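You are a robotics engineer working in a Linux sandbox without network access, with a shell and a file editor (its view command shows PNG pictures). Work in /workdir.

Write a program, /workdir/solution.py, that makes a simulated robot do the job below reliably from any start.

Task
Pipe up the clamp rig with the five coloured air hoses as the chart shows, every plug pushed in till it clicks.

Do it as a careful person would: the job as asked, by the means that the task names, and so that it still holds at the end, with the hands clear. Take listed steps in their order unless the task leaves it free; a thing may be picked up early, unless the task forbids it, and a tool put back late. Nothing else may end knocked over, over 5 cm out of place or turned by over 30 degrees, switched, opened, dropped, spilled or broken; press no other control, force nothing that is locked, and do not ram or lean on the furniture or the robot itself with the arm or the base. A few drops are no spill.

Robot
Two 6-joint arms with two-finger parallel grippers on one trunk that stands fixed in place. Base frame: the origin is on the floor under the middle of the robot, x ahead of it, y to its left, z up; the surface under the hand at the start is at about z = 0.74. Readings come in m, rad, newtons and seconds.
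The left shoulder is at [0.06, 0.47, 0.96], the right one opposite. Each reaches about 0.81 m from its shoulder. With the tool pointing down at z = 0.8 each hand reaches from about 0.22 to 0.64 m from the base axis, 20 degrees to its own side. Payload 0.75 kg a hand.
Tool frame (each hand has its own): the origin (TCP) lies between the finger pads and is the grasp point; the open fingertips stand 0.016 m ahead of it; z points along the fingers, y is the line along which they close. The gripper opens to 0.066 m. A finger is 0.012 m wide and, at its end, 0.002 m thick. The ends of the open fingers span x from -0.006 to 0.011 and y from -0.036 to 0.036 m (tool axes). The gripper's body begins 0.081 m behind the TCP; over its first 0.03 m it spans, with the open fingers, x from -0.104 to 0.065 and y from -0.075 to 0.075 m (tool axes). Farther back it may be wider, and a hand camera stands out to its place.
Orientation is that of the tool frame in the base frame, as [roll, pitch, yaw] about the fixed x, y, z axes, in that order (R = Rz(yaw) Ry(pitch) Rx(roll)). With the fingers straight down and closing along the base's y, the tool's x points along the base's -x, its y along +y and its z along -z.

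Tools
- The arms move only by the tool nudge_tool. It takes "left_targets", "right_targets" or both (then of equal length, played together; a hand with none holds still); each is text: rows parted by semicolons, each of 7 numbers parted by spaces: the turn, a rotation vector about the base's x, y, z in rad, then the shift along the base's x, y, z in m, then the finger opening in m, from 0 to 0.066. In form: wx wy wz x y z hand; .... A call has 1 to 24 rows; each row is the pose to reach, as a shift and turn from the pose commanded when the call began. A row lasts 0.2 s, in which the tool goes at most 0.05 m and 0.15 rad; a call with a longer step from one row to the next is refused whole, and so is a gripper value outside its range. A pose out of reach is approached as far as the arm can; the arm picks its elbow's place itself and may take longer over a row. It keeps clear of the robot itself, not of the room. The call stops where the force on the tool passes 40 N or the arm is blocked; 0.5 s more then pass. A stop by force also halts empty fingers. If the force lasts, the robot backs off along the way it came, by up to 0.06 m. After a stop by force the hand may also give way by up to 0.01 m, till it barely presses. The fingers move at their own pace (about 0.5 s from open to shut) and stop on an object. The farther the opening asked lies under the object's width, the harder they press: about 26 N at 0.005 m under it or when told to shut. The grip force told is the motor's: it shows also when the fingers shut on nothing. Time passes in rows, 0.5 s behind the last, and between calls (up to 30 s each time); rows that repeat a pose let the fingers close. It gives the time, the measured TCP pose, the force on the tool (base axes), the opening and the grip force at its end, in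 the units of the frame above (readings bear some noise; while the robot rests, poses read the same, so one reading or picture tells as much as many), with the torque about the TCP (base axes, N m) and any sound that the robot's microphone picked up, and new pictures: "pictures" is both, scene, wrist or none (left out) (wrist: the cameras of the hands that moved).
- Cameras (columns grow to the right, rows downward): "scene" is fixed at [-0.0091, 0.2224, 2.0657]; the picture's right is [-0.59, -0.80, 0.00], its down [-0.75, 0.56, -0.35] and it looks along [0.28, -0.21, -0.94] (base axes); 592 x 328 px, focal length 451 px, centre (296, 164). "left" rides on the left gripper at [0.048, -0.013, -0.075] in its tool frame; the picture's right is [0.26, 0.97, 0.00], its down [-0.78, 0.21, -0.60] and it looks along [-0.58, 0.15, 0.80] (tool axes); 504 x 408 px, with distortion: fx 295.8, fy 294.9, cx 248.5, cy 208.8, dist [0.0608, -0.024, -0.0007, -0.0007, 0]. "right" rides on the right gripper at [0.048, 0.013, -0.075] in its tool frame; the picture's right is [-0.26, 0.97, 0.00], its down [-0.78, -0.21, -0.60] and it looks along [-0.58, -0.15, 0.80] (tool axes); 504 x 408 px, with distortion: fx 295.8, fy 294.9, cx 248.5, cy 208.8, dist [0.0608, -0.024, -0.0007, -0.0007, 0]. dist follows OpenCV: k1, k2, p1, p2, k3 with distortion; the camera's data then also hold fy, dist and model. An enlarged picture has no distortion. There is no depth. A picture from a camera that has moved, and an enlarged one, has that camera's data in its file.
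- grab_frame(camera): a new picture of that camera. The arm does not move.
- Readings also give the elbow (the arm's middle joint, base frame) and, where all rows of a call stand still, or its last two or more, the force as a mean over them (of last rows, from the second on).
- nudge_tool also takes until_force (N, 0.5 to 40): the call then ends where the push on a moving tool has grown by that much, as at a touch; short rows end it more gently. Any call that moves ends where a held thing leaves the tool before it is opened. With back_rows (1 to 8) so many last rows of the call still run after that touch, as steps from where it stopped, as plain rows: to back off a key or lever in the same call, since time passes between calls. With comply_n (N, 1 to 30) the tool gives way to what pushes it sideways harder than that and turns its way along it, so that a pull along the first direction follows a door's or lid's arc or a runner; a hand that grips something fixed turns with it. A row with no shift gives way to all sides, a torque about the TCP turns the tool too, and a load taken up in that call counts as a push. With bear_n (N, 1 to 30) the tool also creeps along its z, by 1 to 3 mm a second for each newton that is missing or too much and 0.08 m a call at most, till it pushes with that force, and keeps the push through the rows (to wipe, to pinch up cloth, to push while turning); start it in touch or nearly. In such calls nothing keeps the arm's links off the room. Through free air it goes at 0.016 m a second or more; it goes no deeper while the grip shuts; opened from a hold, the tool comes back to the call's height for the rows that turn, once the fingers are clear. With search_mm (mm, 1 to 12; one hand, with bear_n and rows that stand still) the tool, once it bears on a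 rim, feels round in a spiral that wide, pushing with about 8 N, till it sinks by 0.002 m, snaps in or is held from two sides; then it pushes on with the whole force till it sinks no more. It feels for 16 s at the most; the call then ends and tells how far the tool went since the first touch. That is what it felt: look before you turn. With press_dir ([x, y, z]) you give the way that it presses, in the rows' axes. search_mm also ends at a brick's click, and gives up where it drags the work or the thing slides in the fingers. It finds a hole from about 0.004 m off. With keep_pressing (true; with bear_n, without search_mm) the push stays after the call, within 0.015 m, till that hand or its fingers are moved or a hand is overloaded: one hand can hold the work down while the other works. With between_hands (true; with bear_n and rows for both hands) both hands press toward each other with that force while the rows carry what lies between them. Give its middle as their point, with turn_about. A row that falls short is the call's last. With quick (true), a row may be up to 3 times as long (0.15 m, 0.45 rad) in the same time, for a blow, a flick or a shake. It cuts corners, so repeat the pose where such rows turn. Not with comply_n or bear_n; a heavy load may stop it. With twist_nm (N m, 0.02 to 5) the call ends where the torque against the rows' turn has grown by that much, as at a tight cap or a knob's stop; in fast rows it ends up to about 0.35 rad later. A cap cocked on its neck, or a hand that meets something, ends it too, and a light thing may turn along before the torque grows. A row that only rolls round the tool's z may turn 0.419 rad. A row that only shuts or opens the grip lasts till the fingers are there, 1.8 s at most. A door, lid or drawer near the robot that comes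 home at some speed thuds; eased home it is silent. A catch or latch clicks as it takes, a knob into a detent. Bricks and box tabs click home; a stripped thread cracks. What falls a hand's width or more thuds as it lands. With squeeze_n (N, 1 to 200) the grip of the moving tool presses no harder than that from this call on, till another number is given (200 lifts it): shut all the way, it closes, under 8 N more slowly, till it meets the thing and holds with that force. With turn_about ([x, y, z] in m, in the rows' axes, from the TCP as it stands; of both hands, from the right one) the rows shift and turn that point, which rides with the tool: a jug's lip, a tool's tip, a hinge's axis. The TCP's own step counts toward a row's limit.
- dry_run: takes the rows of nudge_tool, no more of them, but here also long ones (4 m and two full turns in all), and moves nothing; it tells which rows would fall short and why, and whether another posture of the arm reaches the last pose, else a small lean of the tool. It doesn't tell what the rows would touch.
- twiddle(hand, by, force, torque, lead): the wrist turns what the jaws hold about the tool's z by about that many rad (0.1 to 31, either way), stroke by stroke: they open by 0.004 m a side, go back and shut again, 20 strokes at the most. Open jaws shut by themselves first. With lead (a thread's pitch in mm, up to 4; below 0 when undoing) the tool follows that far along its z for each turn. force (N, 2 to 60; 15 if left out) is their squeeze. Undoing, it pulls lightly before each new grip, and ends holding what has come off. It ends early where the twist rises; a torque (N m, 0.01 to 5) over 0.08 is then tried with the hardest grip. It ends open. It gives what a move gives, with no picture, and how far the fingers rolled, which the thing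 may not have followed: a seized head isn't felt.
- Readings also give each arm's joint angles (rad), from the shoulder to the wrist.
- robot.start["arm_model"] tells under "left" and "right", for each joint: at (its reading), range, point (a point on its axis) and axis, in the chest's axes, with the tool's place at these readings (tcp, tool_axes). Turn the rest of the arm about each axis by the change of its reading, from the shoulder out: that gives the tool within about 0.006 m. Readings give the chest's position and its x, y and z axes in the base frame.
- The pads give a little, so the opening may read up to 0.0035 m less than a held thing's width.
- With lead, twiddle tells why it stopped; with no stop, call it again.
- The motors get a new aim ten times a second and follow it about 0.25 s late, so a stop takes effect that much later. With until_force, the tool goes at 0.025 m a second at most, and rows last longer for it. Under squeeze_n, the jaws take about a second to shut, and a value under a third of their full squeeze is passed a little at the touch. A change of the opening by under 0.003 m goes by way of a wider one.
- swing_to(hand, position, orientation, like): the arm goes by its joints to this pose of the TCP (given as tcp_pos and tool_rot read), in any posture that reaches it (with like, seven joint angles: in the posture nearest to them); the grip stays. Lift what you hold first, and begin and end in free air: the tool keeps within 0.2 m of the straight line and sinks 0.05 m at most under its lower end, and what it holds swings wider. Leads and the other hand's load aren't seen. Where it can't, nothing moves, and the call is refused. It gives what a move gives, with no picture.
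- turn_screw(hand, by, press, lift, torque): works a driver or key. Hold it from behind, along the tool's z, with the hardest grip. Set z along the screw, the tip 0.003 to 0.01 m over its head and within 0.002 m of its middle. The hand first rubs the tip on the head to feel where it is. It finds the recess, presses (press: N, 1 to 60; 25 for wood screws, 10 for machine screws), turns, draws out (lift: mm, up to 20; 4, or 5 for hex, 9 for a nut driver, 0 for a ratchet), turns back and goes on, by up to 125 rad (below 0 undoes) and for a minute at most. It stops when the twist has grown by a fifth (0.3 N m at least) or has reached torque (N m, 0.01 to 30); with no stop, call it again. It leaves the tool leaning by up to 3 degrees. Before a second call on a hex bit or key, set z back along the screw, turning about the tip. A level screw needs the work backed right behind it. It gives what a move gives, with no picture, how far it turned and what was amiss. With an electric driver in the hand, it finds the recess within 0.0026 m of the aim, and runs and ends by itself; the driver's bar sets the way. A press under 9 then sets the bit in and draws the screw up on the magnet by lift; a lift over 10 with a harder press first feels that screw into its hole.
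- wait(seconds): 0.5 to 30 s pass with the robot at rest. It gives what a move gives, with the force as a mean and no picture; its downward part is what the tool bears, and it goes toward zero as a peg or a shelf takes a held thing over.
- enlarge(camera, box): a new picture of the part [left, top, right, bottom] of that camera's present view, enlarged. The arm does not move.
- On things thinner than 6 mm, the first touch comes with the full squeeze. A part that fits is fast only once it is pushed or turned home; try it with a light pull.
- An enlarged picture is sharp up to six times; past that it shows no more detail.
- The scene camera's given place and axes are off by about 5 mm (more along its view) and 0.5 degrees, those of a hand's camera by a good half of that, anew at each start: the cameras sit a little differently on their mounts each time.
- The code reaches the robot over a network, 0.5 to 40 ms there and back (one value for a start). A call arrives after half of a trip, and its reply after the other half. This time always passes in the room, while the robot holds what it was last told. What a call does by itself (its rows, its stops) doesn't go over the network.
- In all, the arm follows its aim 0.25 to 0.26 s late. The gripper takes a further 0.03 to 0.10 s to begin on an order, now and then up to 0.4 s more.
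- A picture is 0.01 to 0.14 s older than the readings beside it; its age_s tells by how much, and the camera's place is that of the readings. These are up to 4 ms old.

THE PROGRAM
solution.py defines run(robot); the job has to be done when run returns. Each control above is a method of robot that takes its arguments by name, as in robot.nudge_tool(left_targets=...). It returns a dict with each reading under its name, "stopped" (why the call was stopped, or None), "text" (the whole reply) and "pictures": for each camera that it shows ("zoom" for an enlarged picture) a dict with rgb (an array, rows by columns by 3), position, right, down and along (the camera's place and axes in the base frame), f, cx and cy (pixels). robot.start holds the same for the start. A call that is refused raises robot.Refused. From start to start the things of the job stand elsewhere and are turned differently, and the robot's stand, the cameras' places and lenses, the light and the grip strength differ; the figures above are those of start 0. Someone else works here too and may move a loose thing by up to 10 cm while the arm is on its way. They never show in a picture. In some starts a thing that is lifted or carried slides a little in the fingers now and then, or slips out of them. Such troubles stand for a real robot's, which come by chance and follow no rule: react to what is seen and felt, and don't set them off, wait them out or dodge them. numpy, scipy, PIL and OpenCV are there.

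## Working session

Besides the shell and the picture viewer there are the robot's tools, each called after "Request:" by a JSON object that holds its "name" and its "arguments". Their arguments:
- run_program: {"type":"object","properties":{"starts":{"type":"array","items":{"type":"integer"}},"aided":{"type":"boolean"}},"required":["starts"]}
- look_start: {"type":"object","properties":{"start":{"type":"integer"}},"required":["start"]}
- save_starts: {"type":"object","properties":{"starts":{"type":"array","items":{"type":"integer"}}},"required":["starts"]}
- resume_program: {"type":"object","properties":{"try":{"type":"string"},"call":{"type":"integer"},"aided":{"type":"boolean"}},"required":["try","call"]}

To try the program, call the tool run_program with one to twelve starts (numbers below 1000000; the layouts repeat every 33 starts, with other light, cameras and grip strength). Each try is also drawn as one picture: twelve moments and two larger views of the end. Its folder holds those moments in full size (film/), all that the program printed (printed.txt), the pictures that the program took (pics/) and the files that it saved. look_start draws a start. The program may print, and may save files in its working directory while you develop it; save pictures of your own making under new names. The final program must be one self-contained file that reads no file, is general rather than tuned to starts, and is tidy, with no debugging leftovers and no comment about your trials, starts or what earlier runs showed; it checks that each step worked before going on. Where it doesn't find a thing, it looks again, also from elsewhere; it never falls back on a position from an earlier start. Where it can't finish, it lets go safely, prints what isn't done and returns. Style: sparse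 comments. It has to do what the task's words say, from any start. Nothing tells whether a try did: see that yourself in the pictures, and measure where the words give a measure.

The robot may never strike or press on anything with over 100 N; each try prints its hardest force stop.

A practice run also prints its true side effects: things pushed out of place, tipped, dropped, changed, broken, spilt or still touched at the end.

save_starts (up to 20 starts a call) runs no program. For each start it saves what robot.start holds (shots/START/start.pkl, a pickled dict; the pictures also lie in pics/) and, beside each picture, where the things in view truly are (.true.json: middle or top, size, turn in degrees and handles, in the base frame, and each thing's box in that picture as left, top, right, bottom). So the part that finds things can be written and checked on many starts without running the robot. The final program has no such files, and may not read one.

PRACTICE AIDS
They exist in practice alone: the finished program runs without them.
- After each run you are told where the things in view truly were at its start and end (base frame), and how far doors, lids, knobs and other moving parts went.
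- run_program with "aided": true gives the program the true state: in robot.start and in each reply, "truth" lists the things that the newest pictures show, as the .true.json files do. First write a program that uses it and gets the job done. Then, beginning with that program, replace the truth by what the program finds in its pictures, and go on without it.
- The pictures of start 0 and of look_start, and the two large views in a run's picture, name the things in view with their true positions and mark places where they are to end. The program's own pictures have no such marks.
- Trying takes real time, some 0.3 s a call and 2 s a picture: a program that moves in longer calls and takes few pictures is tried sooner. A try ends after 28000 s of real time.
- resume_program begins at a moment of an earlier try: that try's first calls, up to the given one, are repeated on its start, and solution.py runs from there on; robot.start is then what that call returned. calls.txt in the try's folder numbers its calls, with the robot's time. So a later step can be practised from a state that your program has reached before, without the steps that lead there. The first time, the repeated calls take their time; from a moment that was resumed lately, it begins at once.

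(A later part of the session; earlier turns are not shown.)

Request:
{"name": "run_program", "arguments": {"starts": [432,435,436,438,453,454,456,429,430,431,433], "aided": false}}

```text
start 432: the program ran to its end; ended at 1107 s after 710 calls; force stops 0; side effects: none; picture: runs/046_start432/film.png
truly, at the start (base frame, m): red air hose middle [0.467, -0.274, 0.744]; red hose plug middle [0.356, -0.286, 0.747], turned 175.0 degrees; red hose plug middle [0.36, -0.244, 0.747], turned 176.0 degrees; blue air hose middle [0.393, 0.318, 0.744]; blue hose plug middle [0.287, 0.358, 0.747], turned 148.0 degrees; blue hose plug middle [0.311, 0.391, 0.747], turned 155.0 degrees; yellow air hose middle [0.365, -0.373, 0.744]; yellow hose plug middle [0.258, -0.34, 0.747], turned 152.0 degrees; yellow hose plug middle [0.277, -0.303, 0.747], turned 153.0 degrees; green air hose middle [0.408, 0.237, 0.746]; green hose plug middle [0.3, 0.232, 0.75], turned 26.0 degrees; green hose plug middle [0.305, 0.267, 0.748], turned 141.0 degrees; white air hose middle [0.229, -0.071, 0.744]; white hose plug middle [0.229, 0.041, 0.747], turned 78.0 degrees; white hose plug middle [0.27, 0.033, 0.747], turned 79.0 degrees; hose chart middle [0.677, 0.112, 0.873], turned -81.0 degrees
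truly, at the end (base frame, m): red air hose middle [0.474, 0.097, 0.914]; red hose plug middle [0.468, 0.061, 0.8], turned 28.0 degrees; red hose plug middle [0.468, 0.145, 0.81], turned -79.0 degrees; blue air hose middle [0.414, 0.017, 0.908]; blue hose plug middle [0.36, 0.034, 0.8], turned -76.0 degrees; blue hose plug middle [0.468, 0.013, 0.8], turned -121.0 degrees; yellow air hose middle [0.435, 0.034, 0.898]; yellow hose plug middle [0.468, -0.035, 0.8], turned 66.0 degrees; yellow hose plug middle [0.36, 0.086, 0.801], turned -99.0 degrees; green air hose middle [0.423, -0.096, 0.873]; green hose plug middle [0.361, -0.058, 0.801], turned 160.0 degrees; green hose plug middle [0.468, -0.083, 0.8], turned 66.0 degrees; white air hose middle [0.419, -0.126, 0.907]; white hose plug middle [0.468, -0.131, 0.8], turned 78.0 degrees; white hose plug middle [0.36, -0.112, 0.8], turned -177.0 degrees
green hose: the plug in the left hand hangs its hose so that the far plug can't be gripped
green hose: the right arm can't reach that far
white hose: the plug in the left hand has to be laid down better
white hose: the plug in the left hand is not held
white hose: a move was stopped: stopped in row 4 (left hand): the held thing left the tool; the commanded pose is now the measured one
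All five hoses have clicked in at both ends.

start 435: the program ran to its end; ended at 810 s after 518 calls; force stops 0; side effects: none; picture: runs/046_start435/film.png
truly, at the start (base frame, m): red air hose middle [0.368, -0.261, 0.744]; red hose plug middle [0.272, -0.258, 0.747], turned -176.0 degrees; red hose plug middle [0.269, -0.216, 0.747], turned 178.0 degrees; blue air hose middle [0.402, 0.381, 0.744]; blue hose plug middle [0.32, 0.304, 0.747], turned -148.0 degrees; blue hose plug middle [0.298, 0.34, 0.747], turned -147.0 degrees; yellow air hose middle [0.444, -0.455, 0.744]; yellow hose plug middle [0.333, -0.436, 0.747], turned 160.0 degrees; yellow hose plug middle [0.348, -0.397, 0.747], turned 161.0 degrees; green air hose middle [0.423, 0.192, 0.744]; green hose plug middle [0.313, 0.173, 0.747], turned 178.0 degrees; green hose plug middle [0.314, 0.215, 0.747], turned 179.0 degrees; white air hose middle [0.276, -0.127, 0.744]; white hose plug middle [0.228, -0.032, 0.747], turned 118.0 degrees; white hose plug middle [0.265, -0.013, 0.747], turned 117.0 degrees; hose chart middle [0.701, -0.089, 0.873], turned -103.0 degrees
truly, at the end (base frame, m): red air hose middle [0.467, 0.032, 0.904]; red hose plug middle [0.468, 0.011, 0.8], turned 12.0 degrees; red hose plug middle [0.467, 0.095, 0.811], turned -13.0 degrees; blue air hose middle [0.424, -0.008, 0.902]; blue hose plug middle [0.468, -0.037, 0.8], turned 97.0 degrees; blue hose plug middle [0.36, -0.016, 0.8], turned -77.0 degrees; yellow air hose middle [0.423, -0.02, 0.901]; yellow hose plug middle [0.468, -0.085, 0.8], turned 68.0 degrees; yellow hose plug middle [0.36, 0.037, 0.8], turned -111.0 degrees; green air hose middle [0.42, -0.112, 0.907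]; green hose plug middle [0.468, -0.133, 0.8], turned 88.0 degrees; green hose plug middle [0.36, -0.108, 0.801], turned -20.0 degrees; white air hose middle [0.428, -0.165, 0.906]; white hose plug middle [0.468, -0.181, 0.8], turned 69.0 degrees; white hose plug middle [0.36, -0.162, 0.8], turned 87.0 degrees
All five hoses have clicked in at both ends.

start 436: the program ran to its end; ended at 832 s after 578 calls; force stops 0; side effects: none; picture: runs/046_start436/film.png
truly, at the start (base frame, m): red air hose middle [0.485, -0.274, 0.744]; red hose plug middle [0.381, -0.315, 0.747], turned -170.0 degrees; red hose plug middle [0.374, -0.274, 0.747], turned -169.0 degrees; blue air hose middle [0.393, 0.375, 0.744]; blue hose plug middle [0.287, 0.339, 0.747], turned -173.0 degrees; blue hose plug middle [0.281, 0.38, 0.747], turned -171.0 degrees; yellow air hose middle [0.465, -0.473, 0.744]; yellow hose plug middle [0.36, -0.433, 0.747], turned 149.0 degrees; yellow hose plug middle [0.381, -0.398, 0.747], turned 149.0 degrees; green air hose middle [0.458, 0.241, 0.744]; green hose plug middle [0.364, 0.18, 0.747], turned -159.0 degrees; green hose plug middle [0.348, 0.219, 0.747], turned -157.0 degrees; white air hose middle [0.272, -0.098, 0.744]; white hose plug middle [0.231, 0.005, 0.747], turned 102.0 degrees; white hose plug middle [0.272, 0.014, 0.747], turned 103.0 degrees; hose chart middle [0.696, 0.056, 0.873], turned -97.0 degrees
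truly, at the end (base frame, m): red air hose middle [0.454, 0.057, 0.907]; red hose plug middle [0.468, 0.095, 0.81], turned 124.0 degrees; red hose plug middle [0.468, 0.011, 0.8], turned 15.0 degrees; blue air hose middle [0.423, -0.01, 0.902]; blue hose plug middle [0.468, -0.037, 0.8], turned 97.0 degrees; blue hose plug middle [0.36, -0.017, 0.8], turned -85.0 degrees; yellow air hose middle [0.422, -0.018, 0.903]; yellow hose plug middle [0.467, -0.085, 0.8], turned 107.0 degrees; yellow hose plug middle [0.36, 0.037, 0.801], turned -61.0 degrees; green air hose middle [0.421, -0.116, 0.908]; green hose plug middle [0.468, -0.133, 0.8], turned 101.0 degrees; white air hose middle [0.417, -0.144, 0.904]; white hose plug middle [0.467, -0.181, 0.801], turned 101.0 degrees; white hose plug middle [0.361, -0.162, 0.801], turned 36.0 degrees
red hose: the plug in the right hand is not held
red hose: a move was stopped: stopped in row 1 (right hand): the held thing left the tool; the commanded pose is now the measured one
All five hoses have clicked in at both ends.

start 438: the program ran to its end; ended at 923 s after 639 calls; force stops 0; side effects: none; picture: runs/046_start438/film.png
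truly, at the start (base frame, m): red air hose middle [0.324, -0.319, 0.744]; red hose plug middle [0.225, -0.266, 0.747], turned 163.0 degrees; blue air hose middle [0.35, 0.363, 0.744]; blue hose plug middle [0.254, 0.307, 0.747], turned -161.0 degrees; blue hose plug middle [0.239, 0.346, 0.747], turned -160.0 degrees; yellow air hose middle [0.473, -0.443, 0.744]; yellow hose plug middle [0.373, -0.395, 0.747], turned 141.0 degrees; yellow hose plug middle [0.395, -0.362, 0.749], turned 92.0 degrees; green air hose middle [0.485, 0.164, 0.744]; green hose plug middle [0.372, 0.163, 0.747], turned 168.0 degrees; green hose plug middle [0.381, 0.204, 0.747], turned 168.0 degrees; white air hose middle [0.272, -0.158, 0.744]; white hose plug middle [0.248, -0.046, 0.747], turned 126.0 degrees; hose chart middle [0.688, -0.147, 0.873], turned -103.0 degrees
truly, at the end (base frame, m): red air hose middle [0.479, 0.046, 0.913]; red hose plug middle [0.468, 0.011, 0.8], turned 23.0 degrees; red hose plug middle [0.468, 0.095, 0.81], turned -29.0 degrees; blue air hose middle [0.412, -0.033, 0.908]; blue hose plug middle [0.36, -0.017, 0.8], turned -94.0 degrees; blue hose plug middle [0.468, -0.037, 0.8], turned -106.0 degrees; yellow air hose middle [0.432, -0.015, 0.897]; yellow hose plug middle [0.468, -0.085, 0.8], turned 58.0 degrees; yellow hose plug middle [0.36, 0.037, 0.801], turned -109.0 degrees; green air hose middle [0.417, -0.112, 0.908]; green hose plug middle [0.468, -0.133, 0.8], turned 103.0 degrees; green hose plug middle [0.36, -0.107, 0.801], turned -12.0 degrees; white air hose middle [0.428, -0.172, 0.906]; white hose plug middle [0.468, -0.181, 0.8], turned 63.0 degrees; white hose plug middle [0.36, -0.162, 0.8], turned 84.0 degrees
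blue hose: a move was stopped: stopped in row 1 (left hand): the held thing left the tool; the commanded pose is now the measured one
green hose: something is in the way to the green plug
All five hoses have clicked in at both ends.

start 453: the program ran to its end; ended at 805 s after 544 calls; force stops 0; side effects: none; picture: runs/046_start453/film.png
truly, at the start (base frame, m): red air hose middle [0.345, -0.28, 0.744]; red hose plug middle [0.24, -0.318, 0.747], turned -171.0 degrees; red hose plug middle [0.233, -0.276, 0.747], turned -170.0 degrees; blue air hose middle [0.412, 0.393, 0.744]; blue hose plug middle [0.317, 0.333, 0.747], turned -160.0 degrees; blue hose plug middle [0.302, 0.372, 0.747], turned -158.0 degrees; yellow air hose middle [0.344, -0.485, 0.744]; yellow hose plug middle [0.235, -0.458, 0.747], turned 156.0 degrees; yellow hose plug middle [0.252, -0.42, 0.747], turned 156.0 degrees; green air hose middle [0.464, 0.201, 0.744]; green hose plug middle [0.361, 0.2, 0.747], turned 163.0 degrees; green hose plug middle [0.373, 0.24, 0.747], turned 158.0 degrees; white air hose middle [0.276, -0.01, 0.744]; white hose plug middle [0.233, 0.088, 0.747], turned 112.0 degrees; white hose plug middle [0.272, 0.104, 0.747], turned 112.0 degrees; hose chart middle [0.651, 0.057, 0.873], turned -78.0 degrees
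truly, at the end (base frame, m): red air hose middle [0.475, 0.051, 0.914]; red hose plug middle [0.468, 0.011, 0.8], turned 24.0 degrees; red hose plug middle [0.468, 0.096, 0.81], turned -39.0 degrees; blue air hose middle [0.425, -0.008, 0.901]; blue hose plug middle [0.468, -0.037, 0.8], turned 95.0 degrees; blue hose plug middle [0.36, -0.017, 0.8], turned -84.0 degrees; yellow air hose middle [0.424, -0.021, 0.901]; yellow hose plug middle [0.468, -0.085, 0.8], turned 68.0 degrees; yellow hose plug middle [0.36, 0.037, 0.8], turned -115.0 degrees; green air hose middle [0.421, -0.099, 0.897]; green hose plug middle [0.468, -0.133, 0.8], turned 120.0 degrees; green hose plug middle [0.36, -0.107, 0.801], turned -34.0 degrees; white air hose middle [0.423, -0.164, 0.907]; white hose plug middle [0.468, -0.181, 0.8], turned 80.0 degrees; white hose plug middle [0.36, -0.162, 0.8], turned 76.0 degrees
blue hose: something is in the way to the blue plug
white hose: something is in the way to the white plug
white hose: something is in the way to the white plug
All five hoses have clicked in at both ends.

start 454: the program ran to its end; ended at 849 s after 575 calls; force stops 0; side effects: none; picture: runs/046_start454/film.png
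truly, at the start (base frame, m): red air hose middle [0.445, -0.348, 0.744]; red hose plug middle [0.334, -0.333, 0.747], turned 161.0 degrees; red hose plug middle [0.348, -0.293, 0.747], turned 162.0 degrees; blue air hose middle [0.412, 0.293, 0.75]; blue hose plug middle [0.3, 0.293, 0.748], turned 42.0 degrees; blue hose plug middle [0.307, 0.329, 0.748], turned 100.0 degrees; yellow air hose middle [0.341, -0.388, 0.744]; yellow hose plug middle [0.229, -0.399, 0.747], turned 175.0 degrees; yellow hose plug middle [0.233, -0.357, 0.747], turned 175.0 degrees; green air hose middle [0.37, 0.277, 0.745]; green hose plug middle [0.284, 0.203, 0.748], turned 127.0 degrees; green hose plug middle [0.264, 0.246, 0.748], turned 129.0 degrees; white air hose middle [0.241, -0.129, 0.744]; white hose plug middle [0.226, -0.018, 0.747], turned 86.0 degrees; white hose plug middle [0.268, -0.02, 0.747], turned 87.0 degrees; hose chart middle [0.661, -0.07, 0.873], turned -89.0 degrees
truly, at the end (base frame, m): red air hose middle [0.475, 0.046, 0.914]; red hose plug middle [0.468, 0.011, 0.8], turned 24.0 degrees; red hose plug middle [0.468, 0.095, 0.81], turned -89.0 degrees; blue air hose middle [0.414, -0.036, 0.908]; blue hose plug middle [0.36, -0.017, 0.8], turned -75.0 degrees; blue hose plug middle [0.468, -0.037, 0.8], turned -120.0 degrees; yellow air hose middle [0.432, -0.014, 0.897]; yellow hose plug middle [0.468, -0.085, 0.8], turned 64.0 degrees; yellow hose plug middle [0.36, 0.037, 0.8], turned -112.0 degrees; green air hose middle [0.418, -0.11, 0.908]; green hose plug middle [0.467, -0.133, 0.8], turned 100.0 degrees; green hose plug middle [0.36, -0.107, 0.8], turned -15.0 degrees; white air hose middle [0.415, -0.172, 0.899]; white hose plug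 middle [0.36, -0.163, 0.801], turned 92.0 degrees; white hose plug middle [0.468, -0.181, 0.8], turned 72.0 degrees
white hose: a move was stopped: stopped in row 8 (right hand): the held thing left the tool; the commanded pose is now the measured one
All five hoses have clicked in at both ends.

start 456: the program ran to its end; ended at 841 s after 586 calls; force stops 0; side effects: none; picture: runs/046_start456/film.png
truly, at the start (base frame, m): red air hose middle [0.466, -0.26, 0.744]; red hose plug middle [0.367, -0.305, 0.747], turned -159.0 degrees; red hose plug middle [0.352, -0.266, 0.747], turned -159.0 degrees; blue air hose middle [0.416, 0.391, 0.744]; blue hose plug middle [0.319, 0.335, 0.747], turned -162.0 degrees; blue hose plug middle [0.306, 0.375, 0.747], turned -160.0 degrees; yellow air hose middle [0.406, -0.467, 0.744]; yellow hose plug middle [0.294, -0.477, 0.747], turned 175.0 degrees; yellow hose plug middle [0.298, -0.435, 0.747], turned 175.0 degrees; green air hose middle [0.353, 0.231, 0.744]; green hose plug middle [0.254, 0.181, 0.747], turned -165.0 degrees; green hose plug middle [0.242, 0.221, 0.747], turned -163.0 degrees; white air hose middle [0.243, -0.156, 0.744]; white hose plug middle [0.242, -0.044, 0.747], turned 102.0 degrees; hose chart middle [0.652, -0.006, 0.873], turned -96.0 degrees
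truly, at the end (base frame, m): red air hose middle [0.472, 0.038, 0.913]; red hose plug middle [0.468, 0.011, 0.8], turned 30.0 degrees; red hose plug middle [0.468, 0.095, 0.811], turned -93.0 degrees; blue air hose middle [0.424, -0.012, 0.903]; blue hose plug middle [0.468, -0.037, 0.8], turned 93.0 degrees; blue hose plug middle [0.36, -0.017, 0.8], turned -76.0 degrees; yellow air hose middle [0.422, -0.021, 0.903]; yellow hose plug middle [0.467, -0.085, 0.8], turned 63.0 degrees; yellow hose plug middle [0.36, 0.037, 0.8], turned -65.0 degrees; green air hose middle [0.419, -0.111, 0.907]; green hose plug middle [0.468, -0.133, 0.8], turned 99.0 degrees; green hose plug middle [0.36, -0.107, 0.8], turned -18.0 degrees; white air hose middle [0.417, -0.166, 0.898]; white hose plug middle [0.36, -0.162, 0.801], turned 104.0 degrees; white hose plug middle [0.468, -0.181, 0.8], turned 58.0 degrees
white hose: the plug in the right hand has to be laid down better
All five hoses have clicked in at both ends.

start 429: the program ran to its end; ended at 782 s after 531 calls; force stops 0; side effects: none; picture: runs/046_start429/film.png
truly, at the start (base frame, m): red air hose middle [0.536, -0.268, 0.744]; red hose plug middle [0.44, -0.326, 0.748], turned -154.0 degrees; red hose plug middle [0.425, -0.287, 0.747], turned -158.0 degrees; blue air hose middle [0.495, 0.279, 0.744]; blue hose plug middle [0.389, 0.313, 0.747], turned 151.0 degrees; blue hose plug middle [0.408, 0.35, 0.747], turned 153.0 degrees; yellow air hose middle [0.399, -0.344, 0.744]; yellow hose plug middle [0.295, -0.336, 0.747], turned -180.0 degrees; yellow hose plug middle [0.296, -0.294, 0.748], turned 178.0 degrees; green air hose middle [0.418, 0.157, 0.744]; green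 hose plug middle [0.305, 0.175, 0.747], turned 146.0 degrees; green hose plug middle [0.329, 0.209, 0.747], turned 144.0 degrees; white air hose middle [0.271, -0.177, 0.744]; white hose plug middle [0.25, -0.067, 0.747], turned 89.0 degrees; white hose plug middle [0.292, -0.067, 0.747], turned 91.0 degrees
truly, at the end (base frame, m): red air hose middle [0.529, 0.047, 0.913]; red hose plug middle [0.518, 0.011, 0.8], turned 71.0 degrees; red hose plug middle [0.518, 0.096, 0.81], turned -44.0 degrees; blue air hose middle [0.472, -0.015, 0.904]; blue hose plug middle [0.518, -0.037, 0.8], turned 89.0 degrees; blue hose plug middle [0.41, -0.016, 0.8], turned -69.0 degrees; yellow air hose middle [0.471, -0.028, 0.901]; yellow hose plug middle [0.518, -0.084, 0.8], turned 52.0 degrees; yellow hose plug middle [0.41, 0.037, 0.8], turned -91.0 degrees; green air hose middle [0.463, -0.092, 0.899]; green hose plug middle [0.518, -0.133, 0.8], turned 90.0 degrees; green hose plug middle [0.41, -0.107, 0.8], turned -36.0 degrees; white air hose middle [0.465, -0.173, 0.899]; white hose plug middle [0.411, -0.162, 0.8], turned 84.0 degrees; white hose plug middle [0.518, -0.181, 0.8], turned 52.0 degrees
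red hose: the plug in the right hand can't be brought to its port
green hose: something is in the way to the green plug
All five hoses have clicked in at both ends.

start 430: the program ran to its end; ended at 836 s after 581 calls; force stops 0; side effects: none; picture: runs/046_start430/film.png
truly, at the start (base frame, m): red air hose middle [0.467, -0.302, 0.744]; red hose plug middle [0.36, -0.271, 0.747], turned 153.0 degrees; red hose plug middle [0.379, -0.234, 0.747], turned 154.0 degrees; blue air hose middle [0.442, 0.375, 0.744]; blue hose plug middle [0.339, 0.33, 0.747], turned -168.0 degrees; blue hose plug middle [0.33, 0.371, 0.747], turned -167.0 degrees; yellow air hose middle [0.431, -0.372, 0.744]; yellow hose plug middle [0.321, -0.39, 0.747], turned 178.0 degrees; yellow hose plug middle [0.322, -0.348, 0.747], turned 179.0 degrees; green air hose middle [0.39, 0.275, 0.744]; green hose plug middle [0.279, 0.26, 0.747], turned 176.0 degrees; green hose plug middle [0.281, 0.302, 0.747], turned 177.0 degrees; white air hose middle [0.261, -0.09, 0.744]; white hose plug middle [0.26, 0.022, 0.747], turned 79.0 degrees; white hose plug middle [0.301, 0.015, 0.747], turned 80.0 degrees
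truly, at the end (base frame, m): red air hose middle [0.525, 0.095, 0.914]; red hose plug middle [0.518, 0.061, 0.8], turned 16.0 degrees; red hose plug middle [0.518, 0.145, 0.811], turned -87.0 degrees; blue air hose middle [0.474, 0.04, 0.902]; blue hose plug middle [0.518, 0.013, 0.8], turned 95.0 degrees; blue hose plug middle [0.41, 0.033, 0.8], turned -71.0 degrees; yellow air hose middle [0.473, 0.03, 0.902]; yellow hose plug middle [0.518, -0.035, 0.8], turned 58.0 degrees; yellow hose plug middle [0.41, 0.087, 0.8], turned -101.0 degrees; green air hose middle [0.468, -0.062, 0.908]; green hose plug middle [0.517, -0.083, 0.801], turned 92.0 degrees; green hose plug middle [0.41, -0.057, 0.8], turned -8.0 degrees; white air hose middle [0.46, -0.123, 0.9]; white hose plug middle [0.41, -0.112, 0.8], turned 135.0 degrees; white hose plug middle [0.517, -0.131, 0.8], turned 74.0 degrees
yellow hose: a move was stopped: stopped in row 8 (right hand): the held thing left the tool; the commanded pose is now the measured one
white hose: something is in the way to the white plug
All five hoses have clicked in at both ends.

start 431: the program ran to its end; ended at 970 s after 656 calls; force stops 0; side effects: none; picture: runs/046_start431/film.png
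truly, at the start (base frame, m): red air hose middle [0.404, -0.198, 0.784]; red hose plug middle [0.341, -0.266, 0.748], turned 147.0 degrees; red hose plug middle [0.316, -0.233, 0.748], turned 147.0 degrees; blue air hose middle [0.421, 0.245, 0.744]; blue hose plug middle [0.32, 0.292, 0.747], turned 144.0 degrees; blue hose plug middle [0.344, 0.326, 0.747], turned 144.0 degrees; yellow air hose middle [0.526, -0.375, 0.744]; yellow hose plug middle [0.439, -0.446, 0.747], turned -152.0 degrees; yellow hose plug middle [0.419, -0.409, 0.747], turned -151.0 degrees; green air hose middle [0.417, 0.131, 0.753]; green hose plug middle [0.308, 0.113, 0.748], turned -13.0 degrees; green hose plug middle [0.315, 0.155, 0.747], turned 172.0 degrees; white air hose middle [0.267, -0.142, 0.744]; white hose plug middle [0.263, -0.03, 0.747], turned 81.0 degrees; white hose plug middle [0.304, -0.037, 0.747], turned 81.0 degrees; hose chart middle [0.687, -0.024, 0.873], turned -87.0 degrees
truly, at the end (base frame, m): red air hose middle [0.53, 0.054, 0.903]; red hose plug middle [0.518, 0.011, 0.8], turned -63.0 degrees; red hose plug middle [0.518, 0.095, 0.811], turned -134.0 degrees; blue air hose middle [0.46, -0.021, 0.907]; blue hose plug middle [0.41, -0.018, 0.8], turned -84.0 degrees; blue hose plug middle [0.518, -0.037, 0.8], turned -62.0 degrees; yellow air hose middle [0.471, -0.017, 0.897]; yellow hose plug middle [0.411, 0.037, 0.8], turned 108.0 degrees; yellow hose plug middle [0.518, -0.085, 0.8], turned 72.0 degrees; green air hose middle [0.472, -0.109, 0.903]; green hose plug middle [0.518, -0.133, 0.8], turned 148.0 degrees; green hose plug middle [0.41, -0.108, 0.8], turned -25.0 degrees; white air hose middle [0.465, -0.173, 0.899]; white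 hose plug middle [0.411, -0.162, 0.8], turned 110.0 degrees; white hose plug middle [0.517, -0.181, 0.8], turned 65.0 degrees
red hose: the plug in the right hand is not held
green hose: something is in the way to the green plug
All five hoses have clicked in at both ends.

start 433: the program ran to its end; ended at 723 s after 505 calls; force stops 0; side effects: none; picture: runs/046_start433/film.png
truly, at the start (base frame, m): red air hose middle [0.374, -0.295, 0.744]; red hose plug middle [0.268, -0.258, 0.747], turned 150.0 degrees; red hose plug middle [0.288, -0.224, 0.748], turned 91.0 degrees; blue air hose middle [0.381, 0.27, 0.744]; blue hose plug middle [0.27, 0.295, 0.747], turned 150.0 degrees; blue hose plug middle [0.291, 0.332, 0.747], turned 149.0 degrees; yellow air hose middle [0.444, -0.44, 0.744]; yellow hose plug middle [0.332, -0.428, 0.747], turned 163.0 degrees; yellow hose plug middle [0.344, -0.388, 0.747], turned 164.0 degrees; green air hose middle [0.557, 0.206, 0.744]; green hose plug middle [0.447, 0.184, 0.747], turned -180.0 degrees; green hose plug middle [0.447, 0.226, 0.747], turned 170.0 degrees; white air hose middle [0.287, -0.173, 0.744]; white hose plug middle [0.281, -0.078, 0.747], turned 73.0 degrees; white hose plug middle [0.321, -0.09, 0.747], turned 68.0 degrees
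truly, at the end (base frame, m): red air hose middle [0.523, 0.045, 0.914]; red hose plug middle [0.518, 0.011, 0.8], turned 21.0 degrees; red hose plug middle [0.518, 0.095, 0.81], turned -75.0 degrees; blue air hose middle [0.465, -0.016, 0.906]; blue hose plug middle [0.41, -0.017, 0.8], turned -78.0 degrees; blue hose plug middle [0.518, -0.037, 0.8], turned -74.0 degrees; yellow air hose middle [0.474, -0.015, 0.894]; yellow hose plug middle [0.41, 0.037, 0.8], turned 72.0 degrees; yellow hose plug middle [0.518, -0.085, 0.8], turned 67.0 degrees; green air hose middle [0.47, -0.111, 0.907]; green hose plug middle [0.518, -0.133, 0.8], turned 95.0 degrees; white air hose middle [0.44, -0.181, 0.877]; white hose plug middle [0.41, -0.162, 0.8], turned -148.0 degrees; white hose plug middle [0.517, -0.181, 0.8], turned 60.0 degrees
All five hoses have clicked in at both ends.
```

Request:
{"name": "run_program", "arguments": {"starts": [434,437,439,440,441,442,443,444,445,446,447], "aided": false}}

```text
start 434: the program ran to its end; ended at 724 s after 496 calls; force stops 0; side effects: none; picture: runs/047_start434/film.png
truly, at the start (base frame, m): red air hose middle [0.522, -0.276, 0.749]; red hose plug middle [0.45, -0.333, 0.747], turned -141.0 degrees; red hose plug middle [0.426, -0.299, 0.748], turned -140.0 degrees; blue air hose middle [0.49, 0.353, 0.744]; blue hose plug middle [0.381, 0.33, 0.747], turned -180.0 degrees; blue hose plug middle [0.38, 0.372, 0.747], turned -178.0 degrees; yellow air hose middle [0.541, -0.474, 0.744]; yellow hose plug middle [0.429, -0.487, 0.747], turned 176.0 degrees; yellow hose plug middle [0.432, -0.445, 0.747], turned 176.0 degrees; green air hose middle [0.377, 0.146, 0.744]; green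 hose plug middle [0.272, 0.103, 0.747], turned 174.0 degrees; green hose plug middle [0.277, 0.144, 0.747], turned 172.0 degrees; white air hose middle [0.302, -0.108, 0.744]; white hose plug middle [0.284, 0.003, 0.747], turned 87.0 degrees; white hose plug middle [0.326, 0.002, 0.747], turned 89.0 degrees; hose chart middle [0.711, -0.143, 0.873], turned -108.0 degrees
truly, at the end (base frame, m): red air hose middle [0.516, 0.066, 0.893]; red hose plug middle [0.518, 0.095, 0.811], turned 87.0 degrees; red hose plug middle [0.518, 0.012, 0.8], turned 31.0 degrees; blue air hose middle [0.476, -0.011, 0.902]; blue hose plug middle [0.518, -0.037, 0.8], turned 84.0 degrees; blue hose plug middle [0.41, -0.016, 0.8], turned -69.0 degrees; yellow air hose middle [0.459, -0.023, 0.896]; yellow hose plug middle [0.41, 0.037, 0.8], turned 78.0 degrees; yellow hose plug middle [0.518, -0.084, 0.8], turned 76.0 degrees; green air hose middle [0.458, -0.09, 0.897]; green hose plug middle [0.518, -0.133, 0.8], turned 76.0 degrees; green hose plug middle [0.41, -0.107, 0.8], turned -11.0 degrees; white air hose middle [0.464, -0.167, 0.908]; white hose plug middle [0.518, -0.181, 0.8], turned 68.0 degrees; white hose plug middle [0.41, -0.162, 0.8], turned 72.0 degrees
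All five hoses have clicked in at both ends.

start 437: the program ran to its end; ended at 1239 s after 809 calls; force stops 0; side effects: none; picture: runs/047_start437/film.png
truly, at the start (base frame, m): red air hose middle [0.374, -0.255, 0.744]; red hose plug middle [0.271, -0.234, 0.747], turned 170.0 degrees; red hose plug middle [0.279, -0.192, 0.747], turned 169.0 degrees; blue air hose middle [0.5, 0.351, 0.744]; blue hose plug middle [0.41, 0.285, 0.747], turned -155.0 degrees; blue hose plug middle [0.392, 0.323, 0.747], turned -154.0 degrees; yellow air hose middle [0.491, -0.365, 0.744]; yellow hose plug middle [0.384, -0.4, 0.747], turned -173.0 degrees; yellow hose plug middle [0.379, -0.358, 0.747], turned -172.0 degrees; green air hose middle [0.392, 0.154, 0.746]; green hose plug middle [0.294, 0.116, 0.747], turned 101.0 degrees; green hose plug middle [0.319, 0.149, 0.748], turned -39.0 degrees; white air hose middle [0.318, -0.099, 0.744]; white hose plug middle [0.272, 0.003, 0.747], turned 102.0 degrees; white hose plug middle [0.313, 0.013, 0.747], turned 104.0 degrees
truly, at the end (base frame, m): red air hose middle [0.52, 0.034, 0.911]; red hose plug middle [0.518, 0.011, 0.8], turned 11.0 degrees; red hose plug middle [0.518, 0.095, 0.81], turned -11.0 degrees; blue air hose middle [0.476, -0.013, 0.903]; blue hose plug middle [0.518, -0.037, 0.8], turned 85.0 degrees; blue hose plug middle [0.411, -0.017, 0.801], turned -71.0 degrees; yellow air hose middle [0.458, -0.025, 0.895]; yellow hose plug middle [0.41, 0.037, 0.8], turned 87.0 degrees; yellow hose plug middle [0.517, -0.085, 0.8], turned 67.0 degrees; green air hose middle [0.423, -0.088, 0.87]; green hose plug middle [0.518, -0.133, 0.8], turned 81.0 degrees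; white air hose middle [0.463, -0.168, 0.908]; white hose plug middle [0.517, -0.181, 0.8], turned 58.0 degrees; white hose plug middle [0.41, -0.162, 0.8], turned 75.0 degrees
green hose: the plug in the right hand is not held
green hose: the green plug didn't go into port C
green hose: port C is hidden
green hose: the green hose wasn't caught
All five hoses have clicked in at both ends.

start 439: the program ran to its end; ended at 1111 s after 708 calls; force stops 0; side effects: none; picture: runs/047_start439/film.png
truly, at the start (base frame, m): red air hose middle [0.354, -0.262, 0.745]; red hose plug middle [0.323, -0.231, 0.748], turned 33.0 degrees; red hose plug middle [0.301, -0.198, 0.748], turned -143.0 degrees; blue air hose middle [0.404, 0.253, 0.751]; blue hose plug middle [0.331, 0.335, 0.748], turned -58.0 degrees; blue hose plug middle [0.347, 0.347, 0.747], turned 134.0 degrees; yellow air hose middle [0.534, -0.408, 0.744]; yellow hose plug middle [0.433, -0.457, 0.747], turned -165.0 degrees; yellow hose plug middle [0.422, -0.417, 0.747], turned -164.0 degrees; green air hose middle [0.376, 0.249, 0.746]; green hose plug middle [0.301, 0.168, 0.748], turned 131.0 degrees; green hose plug middle [0.283, 0.189, 0.748], turned 145.0 degrees; white air hose middle [0.281, -0.169, 0.744]; white hose plug middle [0.269, -0.085, 0.747], turned 79.0 degrees; white hose plug middle [0.31, -0.094, 0.747], turned 83.0 degrees; hose chart middle [0.751, -0.163, 0.873], turned -87.0 degrees
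truly, at the end (base frame, m): red air hose middle [0.528, 0.077, 0.805]; red hose plug middle [0.518, 0.011, 0.801], turned 11.0 degrees; red hose plug middle [0.518, 0.096, 0.81], turned 167.0 degrees; blue air hose middle [0.459, -0.016, 0.907]; blue hose plug middle [0.41, -0.016, 0.8], turned -78.0 degrees; blue hose plug middle [0.518, -0.037, 0.8], turned -127.0 degrees; yellow air hose middle [0.47, -0.019, 0.895]; yellow hose plug middle [0.41, 0.037, 0.8], turned 79.0 degrees; yellow hose plug middle [0.518, -0.084, 0.8], turned 65.0 degrees; green air hose middle [0.471, -0.109, 0.907]; green hose plug middle [0.518, -0.132, 0.8], turned 88.0 degrees; white air hose middle [0.437, -0.172, 0.874]; white hose plug middle [0.41, -0.162, 0.8], turned -169.0 degrees; white hose plug middle [0.518, -0.181, 0.8], turned 88.0 degrees
red hose: the red plug is no longer where it was
red hose: there is no free way for the arm
red hose: there is no free way for the arm
red hose: the red plug is no longer where it was
red hose: there is no free way for the arm
red hose: there is no free way for the arm
All five hoses have clicked in at both ends.

start 440: the program ran to its end; ended at 751 s after 518 calls; force stops 0; side effects: none; picture: runs/047_start440/film.png
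truly, at the start (base frame, m): red air hose middle [0.419, -0.26, 0.744]; red hose plug middle [0.308, -0.271, 0.747], turned 175.0 degrees; red hose plug middle [0.312, -0.229, 0.747], turned 175.0 degrees; blue air hose middle [0.591, 0.259, 0.744]; blue hose plug middle [0.48, 0.245, 0.747], turned 175.0 degrees; blue hose plug middle [0.483, 0.287, 0.747], turned 177.0 degrees; yellow air hose middle [0.526, -0.389, 0.744]; yellow hose plug middle [0.417, -0.417, 0.747], turned -177.0 degrees; yellow hose plug middle [0.415, -0.375, 0.747], turned -176.0 degrees; green air hose middle [0.425, 0.141, 0.744]; green hose plug middle [0.316, 0.114, 0.748], turned 161.0 degrees; green hose plug middle [0.333, 0.152, 0.747], turned 154.0 degrees; white air hose middle [0.296, -0.103, 0.744]; white hose plug middle [0.32, 0.006, 0.747], turned 65.0 degrees; white hose plug middle [0.358, -0.01, 0.747], turned 67.0 degrees; hose chart middle [0.785, 0.044, 0.873], turned -79.0 degrees
truly, at the end (base frame, m): red air hose middle [0.573, 0.046, 0.914]; red hose plug middle [0.568, 0.011, 0.8], turned 24.0 degrees; red hose plug middle [0.568, 0.095, 0.81], turned -71.0 degrees; blue air hose middle [0.517, -0.009, 0.905]; blue hose plug middle [0.568, -0.037, 0.8], turned 101.0 degrees; blue hose plug middle [0.46, -0.017, 0.8], turned -26.0 degrees; yellow air hose middle [0.525, -0.014, 0.897]; yellow hose plug middle [0.461, 0.037, 0.8], turned 127.0 degrees; yellow hose plug middle [0.568, -0.084, 0.8], turned 74.0 degrees; green air hose middle [0.508, -0.075, 0.883]; green hose plug middle [0.568, -0.132, 0.8], turned 70.0 degrees; green hose plug middle [0.46, -0.108, 0.8], turned -14.0 degrees; white air hose middle [0.511, -0.163, 0.908]; white hose plug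 middle [0.567, -0.181, 0.8], turned 96.0 degrees; white hose plug middle [0.46, -0.163, 0.8], turned 78.0 degrees
white hose: something is in the way to the white plug
All five hoses have clicked in at both ends.

start 441: the program ran to its end; ended at 830 s after 563 calls; force stops 0; side effects: none; picture: runs/047_start441/film.png
truly, at the start (base frame, m): red air hose middle [0.545, -0.278, 0.744]; red hose plug middle [0.442, -0.322, 0.747], turned -168.0 degrees; red hose plug middle [0.433, -0.281, 0.747], turned -167.0 degrees; blue air hose middle [0.512, 0.313, 0.744]; blue hose plug middle [0.404, 0.342, 0.747], turned 154.0 degrees; blue hose plug middle [0.422, 0.38, 0.747], turned 155.0 degrees; yellow air hose middle [0.448, -0.521, 0.744]; yellow hose plug middle [0.342, -0.483, 0.747], turned 150.0 degrees; yellow hose plug middle [0.363, -0.447, 0.747], turned 151.0 degrees; green air hose middle [0.485, 0.19, 0.744]; green hose plug middle [0.373, 0.19, 0.747], turned 168.0 degrees; green hose plug middle [0.381, 0.232, 0.747], turned 169.0 degrees; white air hose middle [0.282, -0.193, 0.744]; white hose plug middle [0.273, -0.081, 0.747], turned 83.0 degrees; white hose plug middle [0.315, -0.086, 0.747], turned 84.0 degrees
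truly, at the end (base frame, m): red air hose middle [0.523, 0.052, 0.914]; red hose plug middle [0.518, 0.011, 0.8], turned 17.0 degrees; red hose plug middle [0.518, 0.095, 0.81], turned -45.0 degrees; blue air hose middle [0.474, -0.014, 0.903]; blue hose plug middle [0.518, -0.037, 0.8], turned 96.0 degrees; blue hose plug middle [0.41, -0.017, 0.8], turned -79.0 degrees; yellow air hose middle [0.458, -0.023, 0.897]; yellow hose plug middle [0.41, 0.037, 0.801], turned 100.0 degrees; yellow hose plug middle [0.517, -0.085, 0.8], turned 73.0 degrees; green air hose middle [0.47, -0.111, 0.907]; green hose plug middle [0.518, -0.133, 0.8], turned 95.0 degrees; white air hose middle [0.465, -0.167, 0.908]; white hose plug middle [0.518, -0.181, 0.8], turned 68.0 degrees; white hose plug middle [0.41, -0.162, 0.8], turned 71.0 degrees
blue hose: a move was stopped: stopped in row 9 (left hand): the held thing left the tool; the commanded pose is now the measured one
All five hoses have clicked in at both ends.

start 442: the program ran to its end; ended at 736 s after 517 calls; force stops 0; side effects: none; picture: runs/047_start442/film.png
truly, at the start (base frame, m): red air hose middle [0.373, -0.26, 0.744]; red hose plug middle [0.263, -0.245, 0.747], turned 164.0 degrees; red hose plug middle [0.275, -0.205, 0.747], turned 164.0 degrees; blue air hose middle [0.542, 0.382, 0.744]; blue hose plug middle [0.437, 0.344, 0.747], turned -171.0 degrees; blue hose plug middle [0.43, 0.385, 0.747], turned -170.0 degrees; yellow air hose middle [0.449, -0.369, 0.744]; yellow hose plug middle [0.361, -0.439, 0.747], turned -152.0 degrees; yellow hose plug middle [0.342, -0.402, 0.747], turned -152.0 degrees; green air hose middle [0.377, 0.187, 0.744]; green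 hose plug middle [0.271, 0.152, 0.747], turned -174.0 degrees; green hose plug middle [0.266, 0.193, 0.747], turned -172.0 degrees; white air hose middle [0.255, -0.042, 0.744]; white hose plug middle [0.272, 0.069, 0.747], turned 69.0 degrees; white hose plug middle [0.312, 0.055, 0.747], turned 71.0 degrees; hose chart middle [0.772, -0.107, 0.873], turned -82.0 degrees
truly, at the end (base frame, m): red air hose middle [0.521, 0.046, 0.914]; red hose plug middle [0.518, 0.011, 0.8], turned 26.0 degrees; red hose plug middle [0.517, 0.095, 0.811], turned -23.0 degrees; blue air hose middle [0.474, -0.013, 0.903]; blue hose plug middle [0.518, -0.037, 0.8], turned 88.0 degrees; blue hose plug middle [0.41, -0.017, 0.8], turned -71.0 degrees; yellow air hose middle [0.459, -0.023, 0.897]; yellow hose plug middle [0.411, 0.037, 0.8], turned 108.0 degrees; yellow hose plug middle [0.518, -0.085, 0.8], turned 68.0 degrees; green air hose middle [0.47, -0.111, 0.907]; green hose plug middle [0.518, -0.133, 0.8], turned 89.0 degrees; green hose plug middle [0.41, -0.108, 0.8], turned -16.0 degrees; white air hose middle [0.462, -0.174, 0.908]; white hose plug middle [0.518, -0.181, 0.8], turned 88.0 degrees; white hose plug middle [0.41, -0.162, 0.8], turned 142.0 degrees
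All five hoses have clicked in at both ends.

start 443: the program ran to its end; ended at 752 s after 521 calls; force stops 0; side effects: none; picture: runs/047_start443/film.png
truly, at the start (base frame, m): red air hose middle [0.493, -0.303, 0.744]; red hose plug middle [0.382, -0.312, 0.747], turned 173.0 degrees; red hose plug middle [0.387, -0.27, 0.747], turned 174.0 degrees; blue air hose middle [0.394, 0.328, 0.744]; blue hose plug middle [0.289, 0.29, 0.747], turned -172.0 degrees; blue hose plug middle [0.282, 0.332, 0.747], turned -170.0 degrees; yellow air hose middle [0.403, -0.402, 0.744]; yellow hose plug middle [0.292, -0.384, 0.747], turned 160.0 degrees; yellow hose plug middle [0.307, -0.345, 0.747], turned 161.0 degrees; green air hose middle [0.504, 0.232, 0.744]; green hose plug middle [0.396, 0.202, 0.747], turned -177.0 degrees; green hose plug middle [0.392, 0.244, 0.747], turned -175.0 degrees; white air hose middle [0.283, -0.037, 0.744]; white hose plug middle [0.283, 0.075, 0.747], turned 78.0 degrees; white hose plug middle [0.324, 0.067, 0.747], turned 80.0 degrees
truly, at the end (base frame, m): red air hose middle [0.523, 0.045, 0.914]; red hose plug middle [0.518, 0.011, 0.8], turned 20.0 degrees; red hose plug middle [0.518, 0.095, 0.81], turned -87.0 degrees; blue air hose middle [0.462, -0.033, 0.908]; blue hose plug middle [0.41, -0.017, 0.8], turned -88.0 degrees; blue hose plug middle [0.518, -0.037, 0.801], turned -71.0 degrees; yellow air hose middle [0.479, -0.016, 0.899]; yellow hose plug middle [0.518, -0.085, 0.8], turned 64.0 degrees; yellow hose plug middle [0.41, 0.037, 0.8], turned -99.0 degrees; green air hose middle [0.469, -0.111, 0.907]; green hose plug middle [0.518, -0.133, 0.8], turned 84.0 degrees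; green hose plug middle [0.41, -0.107, 0.8], turned -17.0 degrees; white air hose middle [0.466, -0.168, 0.909]; white hose plug middle [0.518, -0.181, 0.8], turned 81.0 degrees; white hose plug middle [0.411, -0.162, 0.8], turned 93.0 degrees
All five hoses have clicked in at both ends.

start 444: the program ran to its end; ended at 709 s after 491 calls; force stops 0; side effects: none; picture: runs/047_start444/film.png
truly, at the start (base frame, m): red air hose middle [0.378, -0.297, 0.744]; red hose plug middle [0.276, -0.342, 0.747], turned -167.0 degrees; red hose plug middle [0.267, -0.301, 0.747], turned -167.0 degrees; blue air hose middle [0.512, 0.275, 0.744]; blue hose plug middle [0.4, 0.264, 0.747], turned 174.0 degrees; blue hose plug middle [0.404, 0.306, 0.747], turned 176.0 degrees; yellow air hose middle [0.428, -0.464, 0.744]; yellow hose plug middle [0.324, -0.422, 0.747], turned 147.0 degrees; yellow hose plug middle [0.346, -0.387, 0.747], turned 148.0 degrees; green air hose middle [0.385, 0.165, 0.744]; green hose plug middle [0.274, 0.192, 0.747], turned 145.0 degrees; green hose plug middle [0.298, 0.227, 0.747], turned 144.0 degrees; white air hose middle [0.317, -0.069, 0.744]; white hose plug middle [0.284, 0.038, 0.747], turned 95.0 degrees; white hose plug middle [0.325, 0.043, 0.747], turned 97.0 degrees
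truly, at the end (base frame, m): red air hose middle [0.509, 0.056, 0.909]; red hose plug middle [0.518, 0.095, 0.81], turned 108.0 degrees; red hose plug middle [0.518, 0.011, 0.8], turned 33.0 degrees; blue air hose middle [0.474, -0.011, 0.902]; blue hose plug middle [0.518, -0.037, 0.8], turned 90.0 degrees; blue hose plug middle [0.41, -0.017, 0.8], turned -87.0 degrees; yellow air hose middle [0.473, -0.022, 0.902]; yellow hose plug middle [0.518, -0.085, 0.8], turned 67.0 degrees; yellow hose plug middle [0.41, 0.037, 0.8], turned -98.0 degrees; green air hose middle [0.463, -0.097, 0.903]; green hose plug middle [0.518, -0.133, 0.8], turned 75.0 degrees; white air hose middle [0.464, -0.168, 0.909]; white hose plug middle [0.518, -0.181, 0.801], turned 65.0 degrees; white hose plug middle [0.41, -0.162, 0.8], turned 73.0 degrees
All five hoses have clicked in at both ends.

start 445: the program ran to its end; ended at 719 s after 493 calls; force stops 0; side effects: none; picture: runs/047_start445/film.png
truly, at the start (base frame, m): red air hose middle [0.437, -0.32, 0.744]; red hose plug middle [0.327, -0.295, 0.747], turned 158.0 degrees; red hose plug middle [0.345, -0.258, 0.747], turned 157.0 degrees; blue air hose middle [0.509, 0.322, 0.744]; blue hose plug middle [0.401, 0.306, 0.747], turned 177.0 degrees; blue hose plug middle [0.399, 0.327, 0.747], turned -173.0 degrees; yellow air hose middle [0.479, -0.361, 0.75]; yellow hose plug middle [0.426, -0.453, 0.749], turned 76.0 degrees; yellow hose plug middle [0.404, -0.441, 0.748], turned -139.0 degrees; green air hose middle [0.426, 0.242, 0.744]; green hose plug middle [0.323, 0.192, 0.747], turned -164.0 degrees; green hose plug middle [0.316, 0.233, 0.747], turned -161.0 degrees;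 white air hose middle [0.342, -0.094, 0.744]; white hose plug middle [0.334, 0.018, 0.747], turned 82.0 degrees; white hose plug middle [0.375, 0.013, 0.747], turned 84.0 degrees
truly, at the end (base frame, m): red air hose middle [0.573, 0.047, 0.914]; red hose plug middle [0.568, 0.011, 0.8], turned 58.0 degrees; red hose plug middle [0.568, 0.095, 0.81], turned -81.0 degrees; blue air hose middle [0.524, -0.012, 0.903]; blue hose plug middle [0.568, -0.037, 0.801], turned 88.0 degrees; blue hose plug middle [0.46, -0.017, 0.8], turned -75.0 degrees; yellow air hose middle [0.52, -0.021, 0.902]; yellow hose plug middle [0.46, 0.037, 0.8], turned 80.0 degrees; yellow hose plug middle [0.568, -0.085, 0.8], turned -130.0 degrees; green air hose middle [0.519, -0.111, 0.908]; green hose plug middle [0.567, -0.133, 0.801], turned 86.0 degrees; green hose plug middle [0.46, -0.107, 0.8], turned -19.0 degrees; white air hose middle [0.515, -0.166, 0.908]; white hose plug middle [0.568, -0.181, 0.8], turned 65.0 degrees; white hose plug middle [0.46, -0.162, 0.8], turned 82.0 degrees
All five hoses have clicked in at both ends.

start 446: the program ran to its end; ended at 859 s after 561 calls; force stops 0; side effects: none; picture: runs/047_start446/film.png
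truly, at the start (base frame, m): red air hose middle [0.379, -0.349, 0.744]; red hose plug middle [0.268, -0.333, 0.747], turned 161.0 degrees; red hose plug middle [0.282, -0.293, 0.747], turned 161.0 degrees; blue air hose middle [0.537, 0.349, 0.744]; blue hose plug middle [0.44, 0.294, 0.747], turned -162.0 degrees; blue hose plug middle [0.426, 0.334, 0.747], turned -161.0 degrees; yellow air hose middle [0.444, -0.417, 0.744]; yellow hose plug middle [0.347, -0.474, 0.747], turned -161.0 degrees; yellow hose plug middle [0.333, -0.434, 0.747], turned -160.0 degrees; green air hose middle [0.39, 0.221, 0.744]; green hose plug middle [0.296, 0.162, 0.747], turned -160.0 degrees; green hose plug middle [0.28, 0.201, 0.747], turned -158.0 degrees; white air hose middle [0.266, -0.081, 0.744]; white hose plug middle [0.284, 0.029, 0.747], turned 69.0 degrees; white hose plug middle [0.324, 0.015, 0.747], turned 70.0 degrees; hose chart middle [0.742, -0.007, 0.873], turned -81.0 degrees
truly, at the end (base frame, m): red air hose middle [0.525, 0.046, 0.914]; red hose plug middle [0.518, 0.011, 0.8], turned 21.0 degrees; red hose plug middle [0.518, 0.095, 0.811], turned -74.0 degrees; blue air hose middle [0.473, -0.014, 0.904]; blue hose plug middle [0.518, -0.037, 0.8], turned 90.0 degrees; blue hose plug middle [0.41, -0.017, 0.801], turned -72.0 degrees; yellow air hose middle [0.457, -0.023, 0.897]; yellow hose plug middle [0.41, 0.037, 0.8], turned 117.0 degrees; yellow hose plug middle [0.518, -0.085, 0.8], turned 66.0 degrees; green air hose middle [0.47, -0.11, 0.907]; green hose plug middle [0.518, -0.133, 0.8], turned 87.0 degrees; green hose plug middle [0.41, -0.108, 0.801], turned -16.0 degrees; white air hose middle [0.458, -0.168, 0.902]; white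 hose plug middle [0.41, -0.162, 0.8], turned 174.0 degrees; white hose plug middle [0.517, -0.181, 0.8], turned 89.0 degrees
white hose: no loose white plug was found that can be gripped
All five hoses have clicked in at both ends.

start 447: the program ran to its end; ended at 834 s after 568 calls; force stops 0; side effects: none; picture: runs/047_start447/film.png
truly, at the start (base frame, m): red air hose middle [0.535, -0.324, 0.744]; red hose plug middle [0.424, -0.317, 0.747], turned 166.0 degrees; red hose plug middle [0.434, -0.277, 0.747], turned 166.0 degrees; blue air hose middle [0.401, 0.287, 0.744]; blue hose plug middle [0.289, 0.278, 0.747], turned 173.0 degrees; blue hose plug middle [0.294, 0.32, 0.747], turned 175.0 degrees; yellow air hose middle [0.399, -0.45, 0.744]; yellow hose plug middle [0.287, -0.447, 0.747], turned 168.0 degrees; yellow hose plug middle [0.296, -0.406, 0.747], turned 169.0 degrees; green air hose middle [0.464, 0.166, 0.744]; green hose plug middle [0.352, 0.188, 0.747], turned 151.0 degrees; green hose plug middle [0.372, 0.225, 0.747], turned 151.0 degrees; white air hose middle [0.318, -0.017, 0.744]; white hose plug middle [0.282, 0.089, 0.747], turned 96.0 degrees; white hose plug middle [0.324, 0.095, 0.747], turned 98.0 degrees; hose chart middle [0.743, -0.139, 0.873], turned -71.0 degrees
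truly, at the end (base frame, m): red air hose middle [0.526, 0.045, 0.914]; red hose plug middle [0.518, 0.011, 0.801], turned 26.0 degrees; red hose plug middle [0.518, 0.095, 0.81], turned -94.0 degrees; blue air hose middle [0.473, -0.015, 0.904]; blue hose plug middle [0.518, -0.037, 0.8], turned 85.0 degrees; blue hose plug middle [0.41, -0.017, 0.8], turned -80.0 degrees; yellow air hose middle [0.459, -0.023, 0.897]; yellow hose plug middle [0.411, 0.037, 0.8], turned 123.0 degrees; yellow hose plug middle [0.518, -0.085, 0.8], turned 66.0 degrees; green air hose middle [0.466, -0.103, 0.905]; green hose plug middle [0.518, -0.133, 0.8], turned 83.0 degrees; green hose plug middle [0.41, -0.108, 0.8], turned -12.0 degrees; white air hose middle [0.467, -0.158, 0.907]; white hose plug middle [0.518, -0.181, 0.8], turned 57.0 degrees; white hose plug middle [0.41, -0.162, 0.8], turned 60.0 degrees
white hose: the plug in the right hand has to be laid down better
All five hoses have clicked in at both ends.
```

```bash
cd /workdir && md5sum solution.py && ls && ls runs 2>/dev/null | tail -30
```

```text
b86446fb0c50dbc2097aebcdc185abeb  solution.py
__pycache__
dev
pics
runs
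shots
solution.py
src
src_024
src_026
src_027
src_031
src_032
src_033
src_034
src_036
src_039
src_046
start0
045_start354
045_start355
045_start357
045_start369
045_start372
045_start387
045_start388
045_start390
046_start429
046_start430
046_start431
046_start432
046_start433
046_start435
046_start436
046_start438
046_start453
046_start454
046_start456
047_start434
047_start437
047_start439
047_start440
047_start441
047_start442
047_start443
047_start444
047_start445
047_start446
047_start447
```

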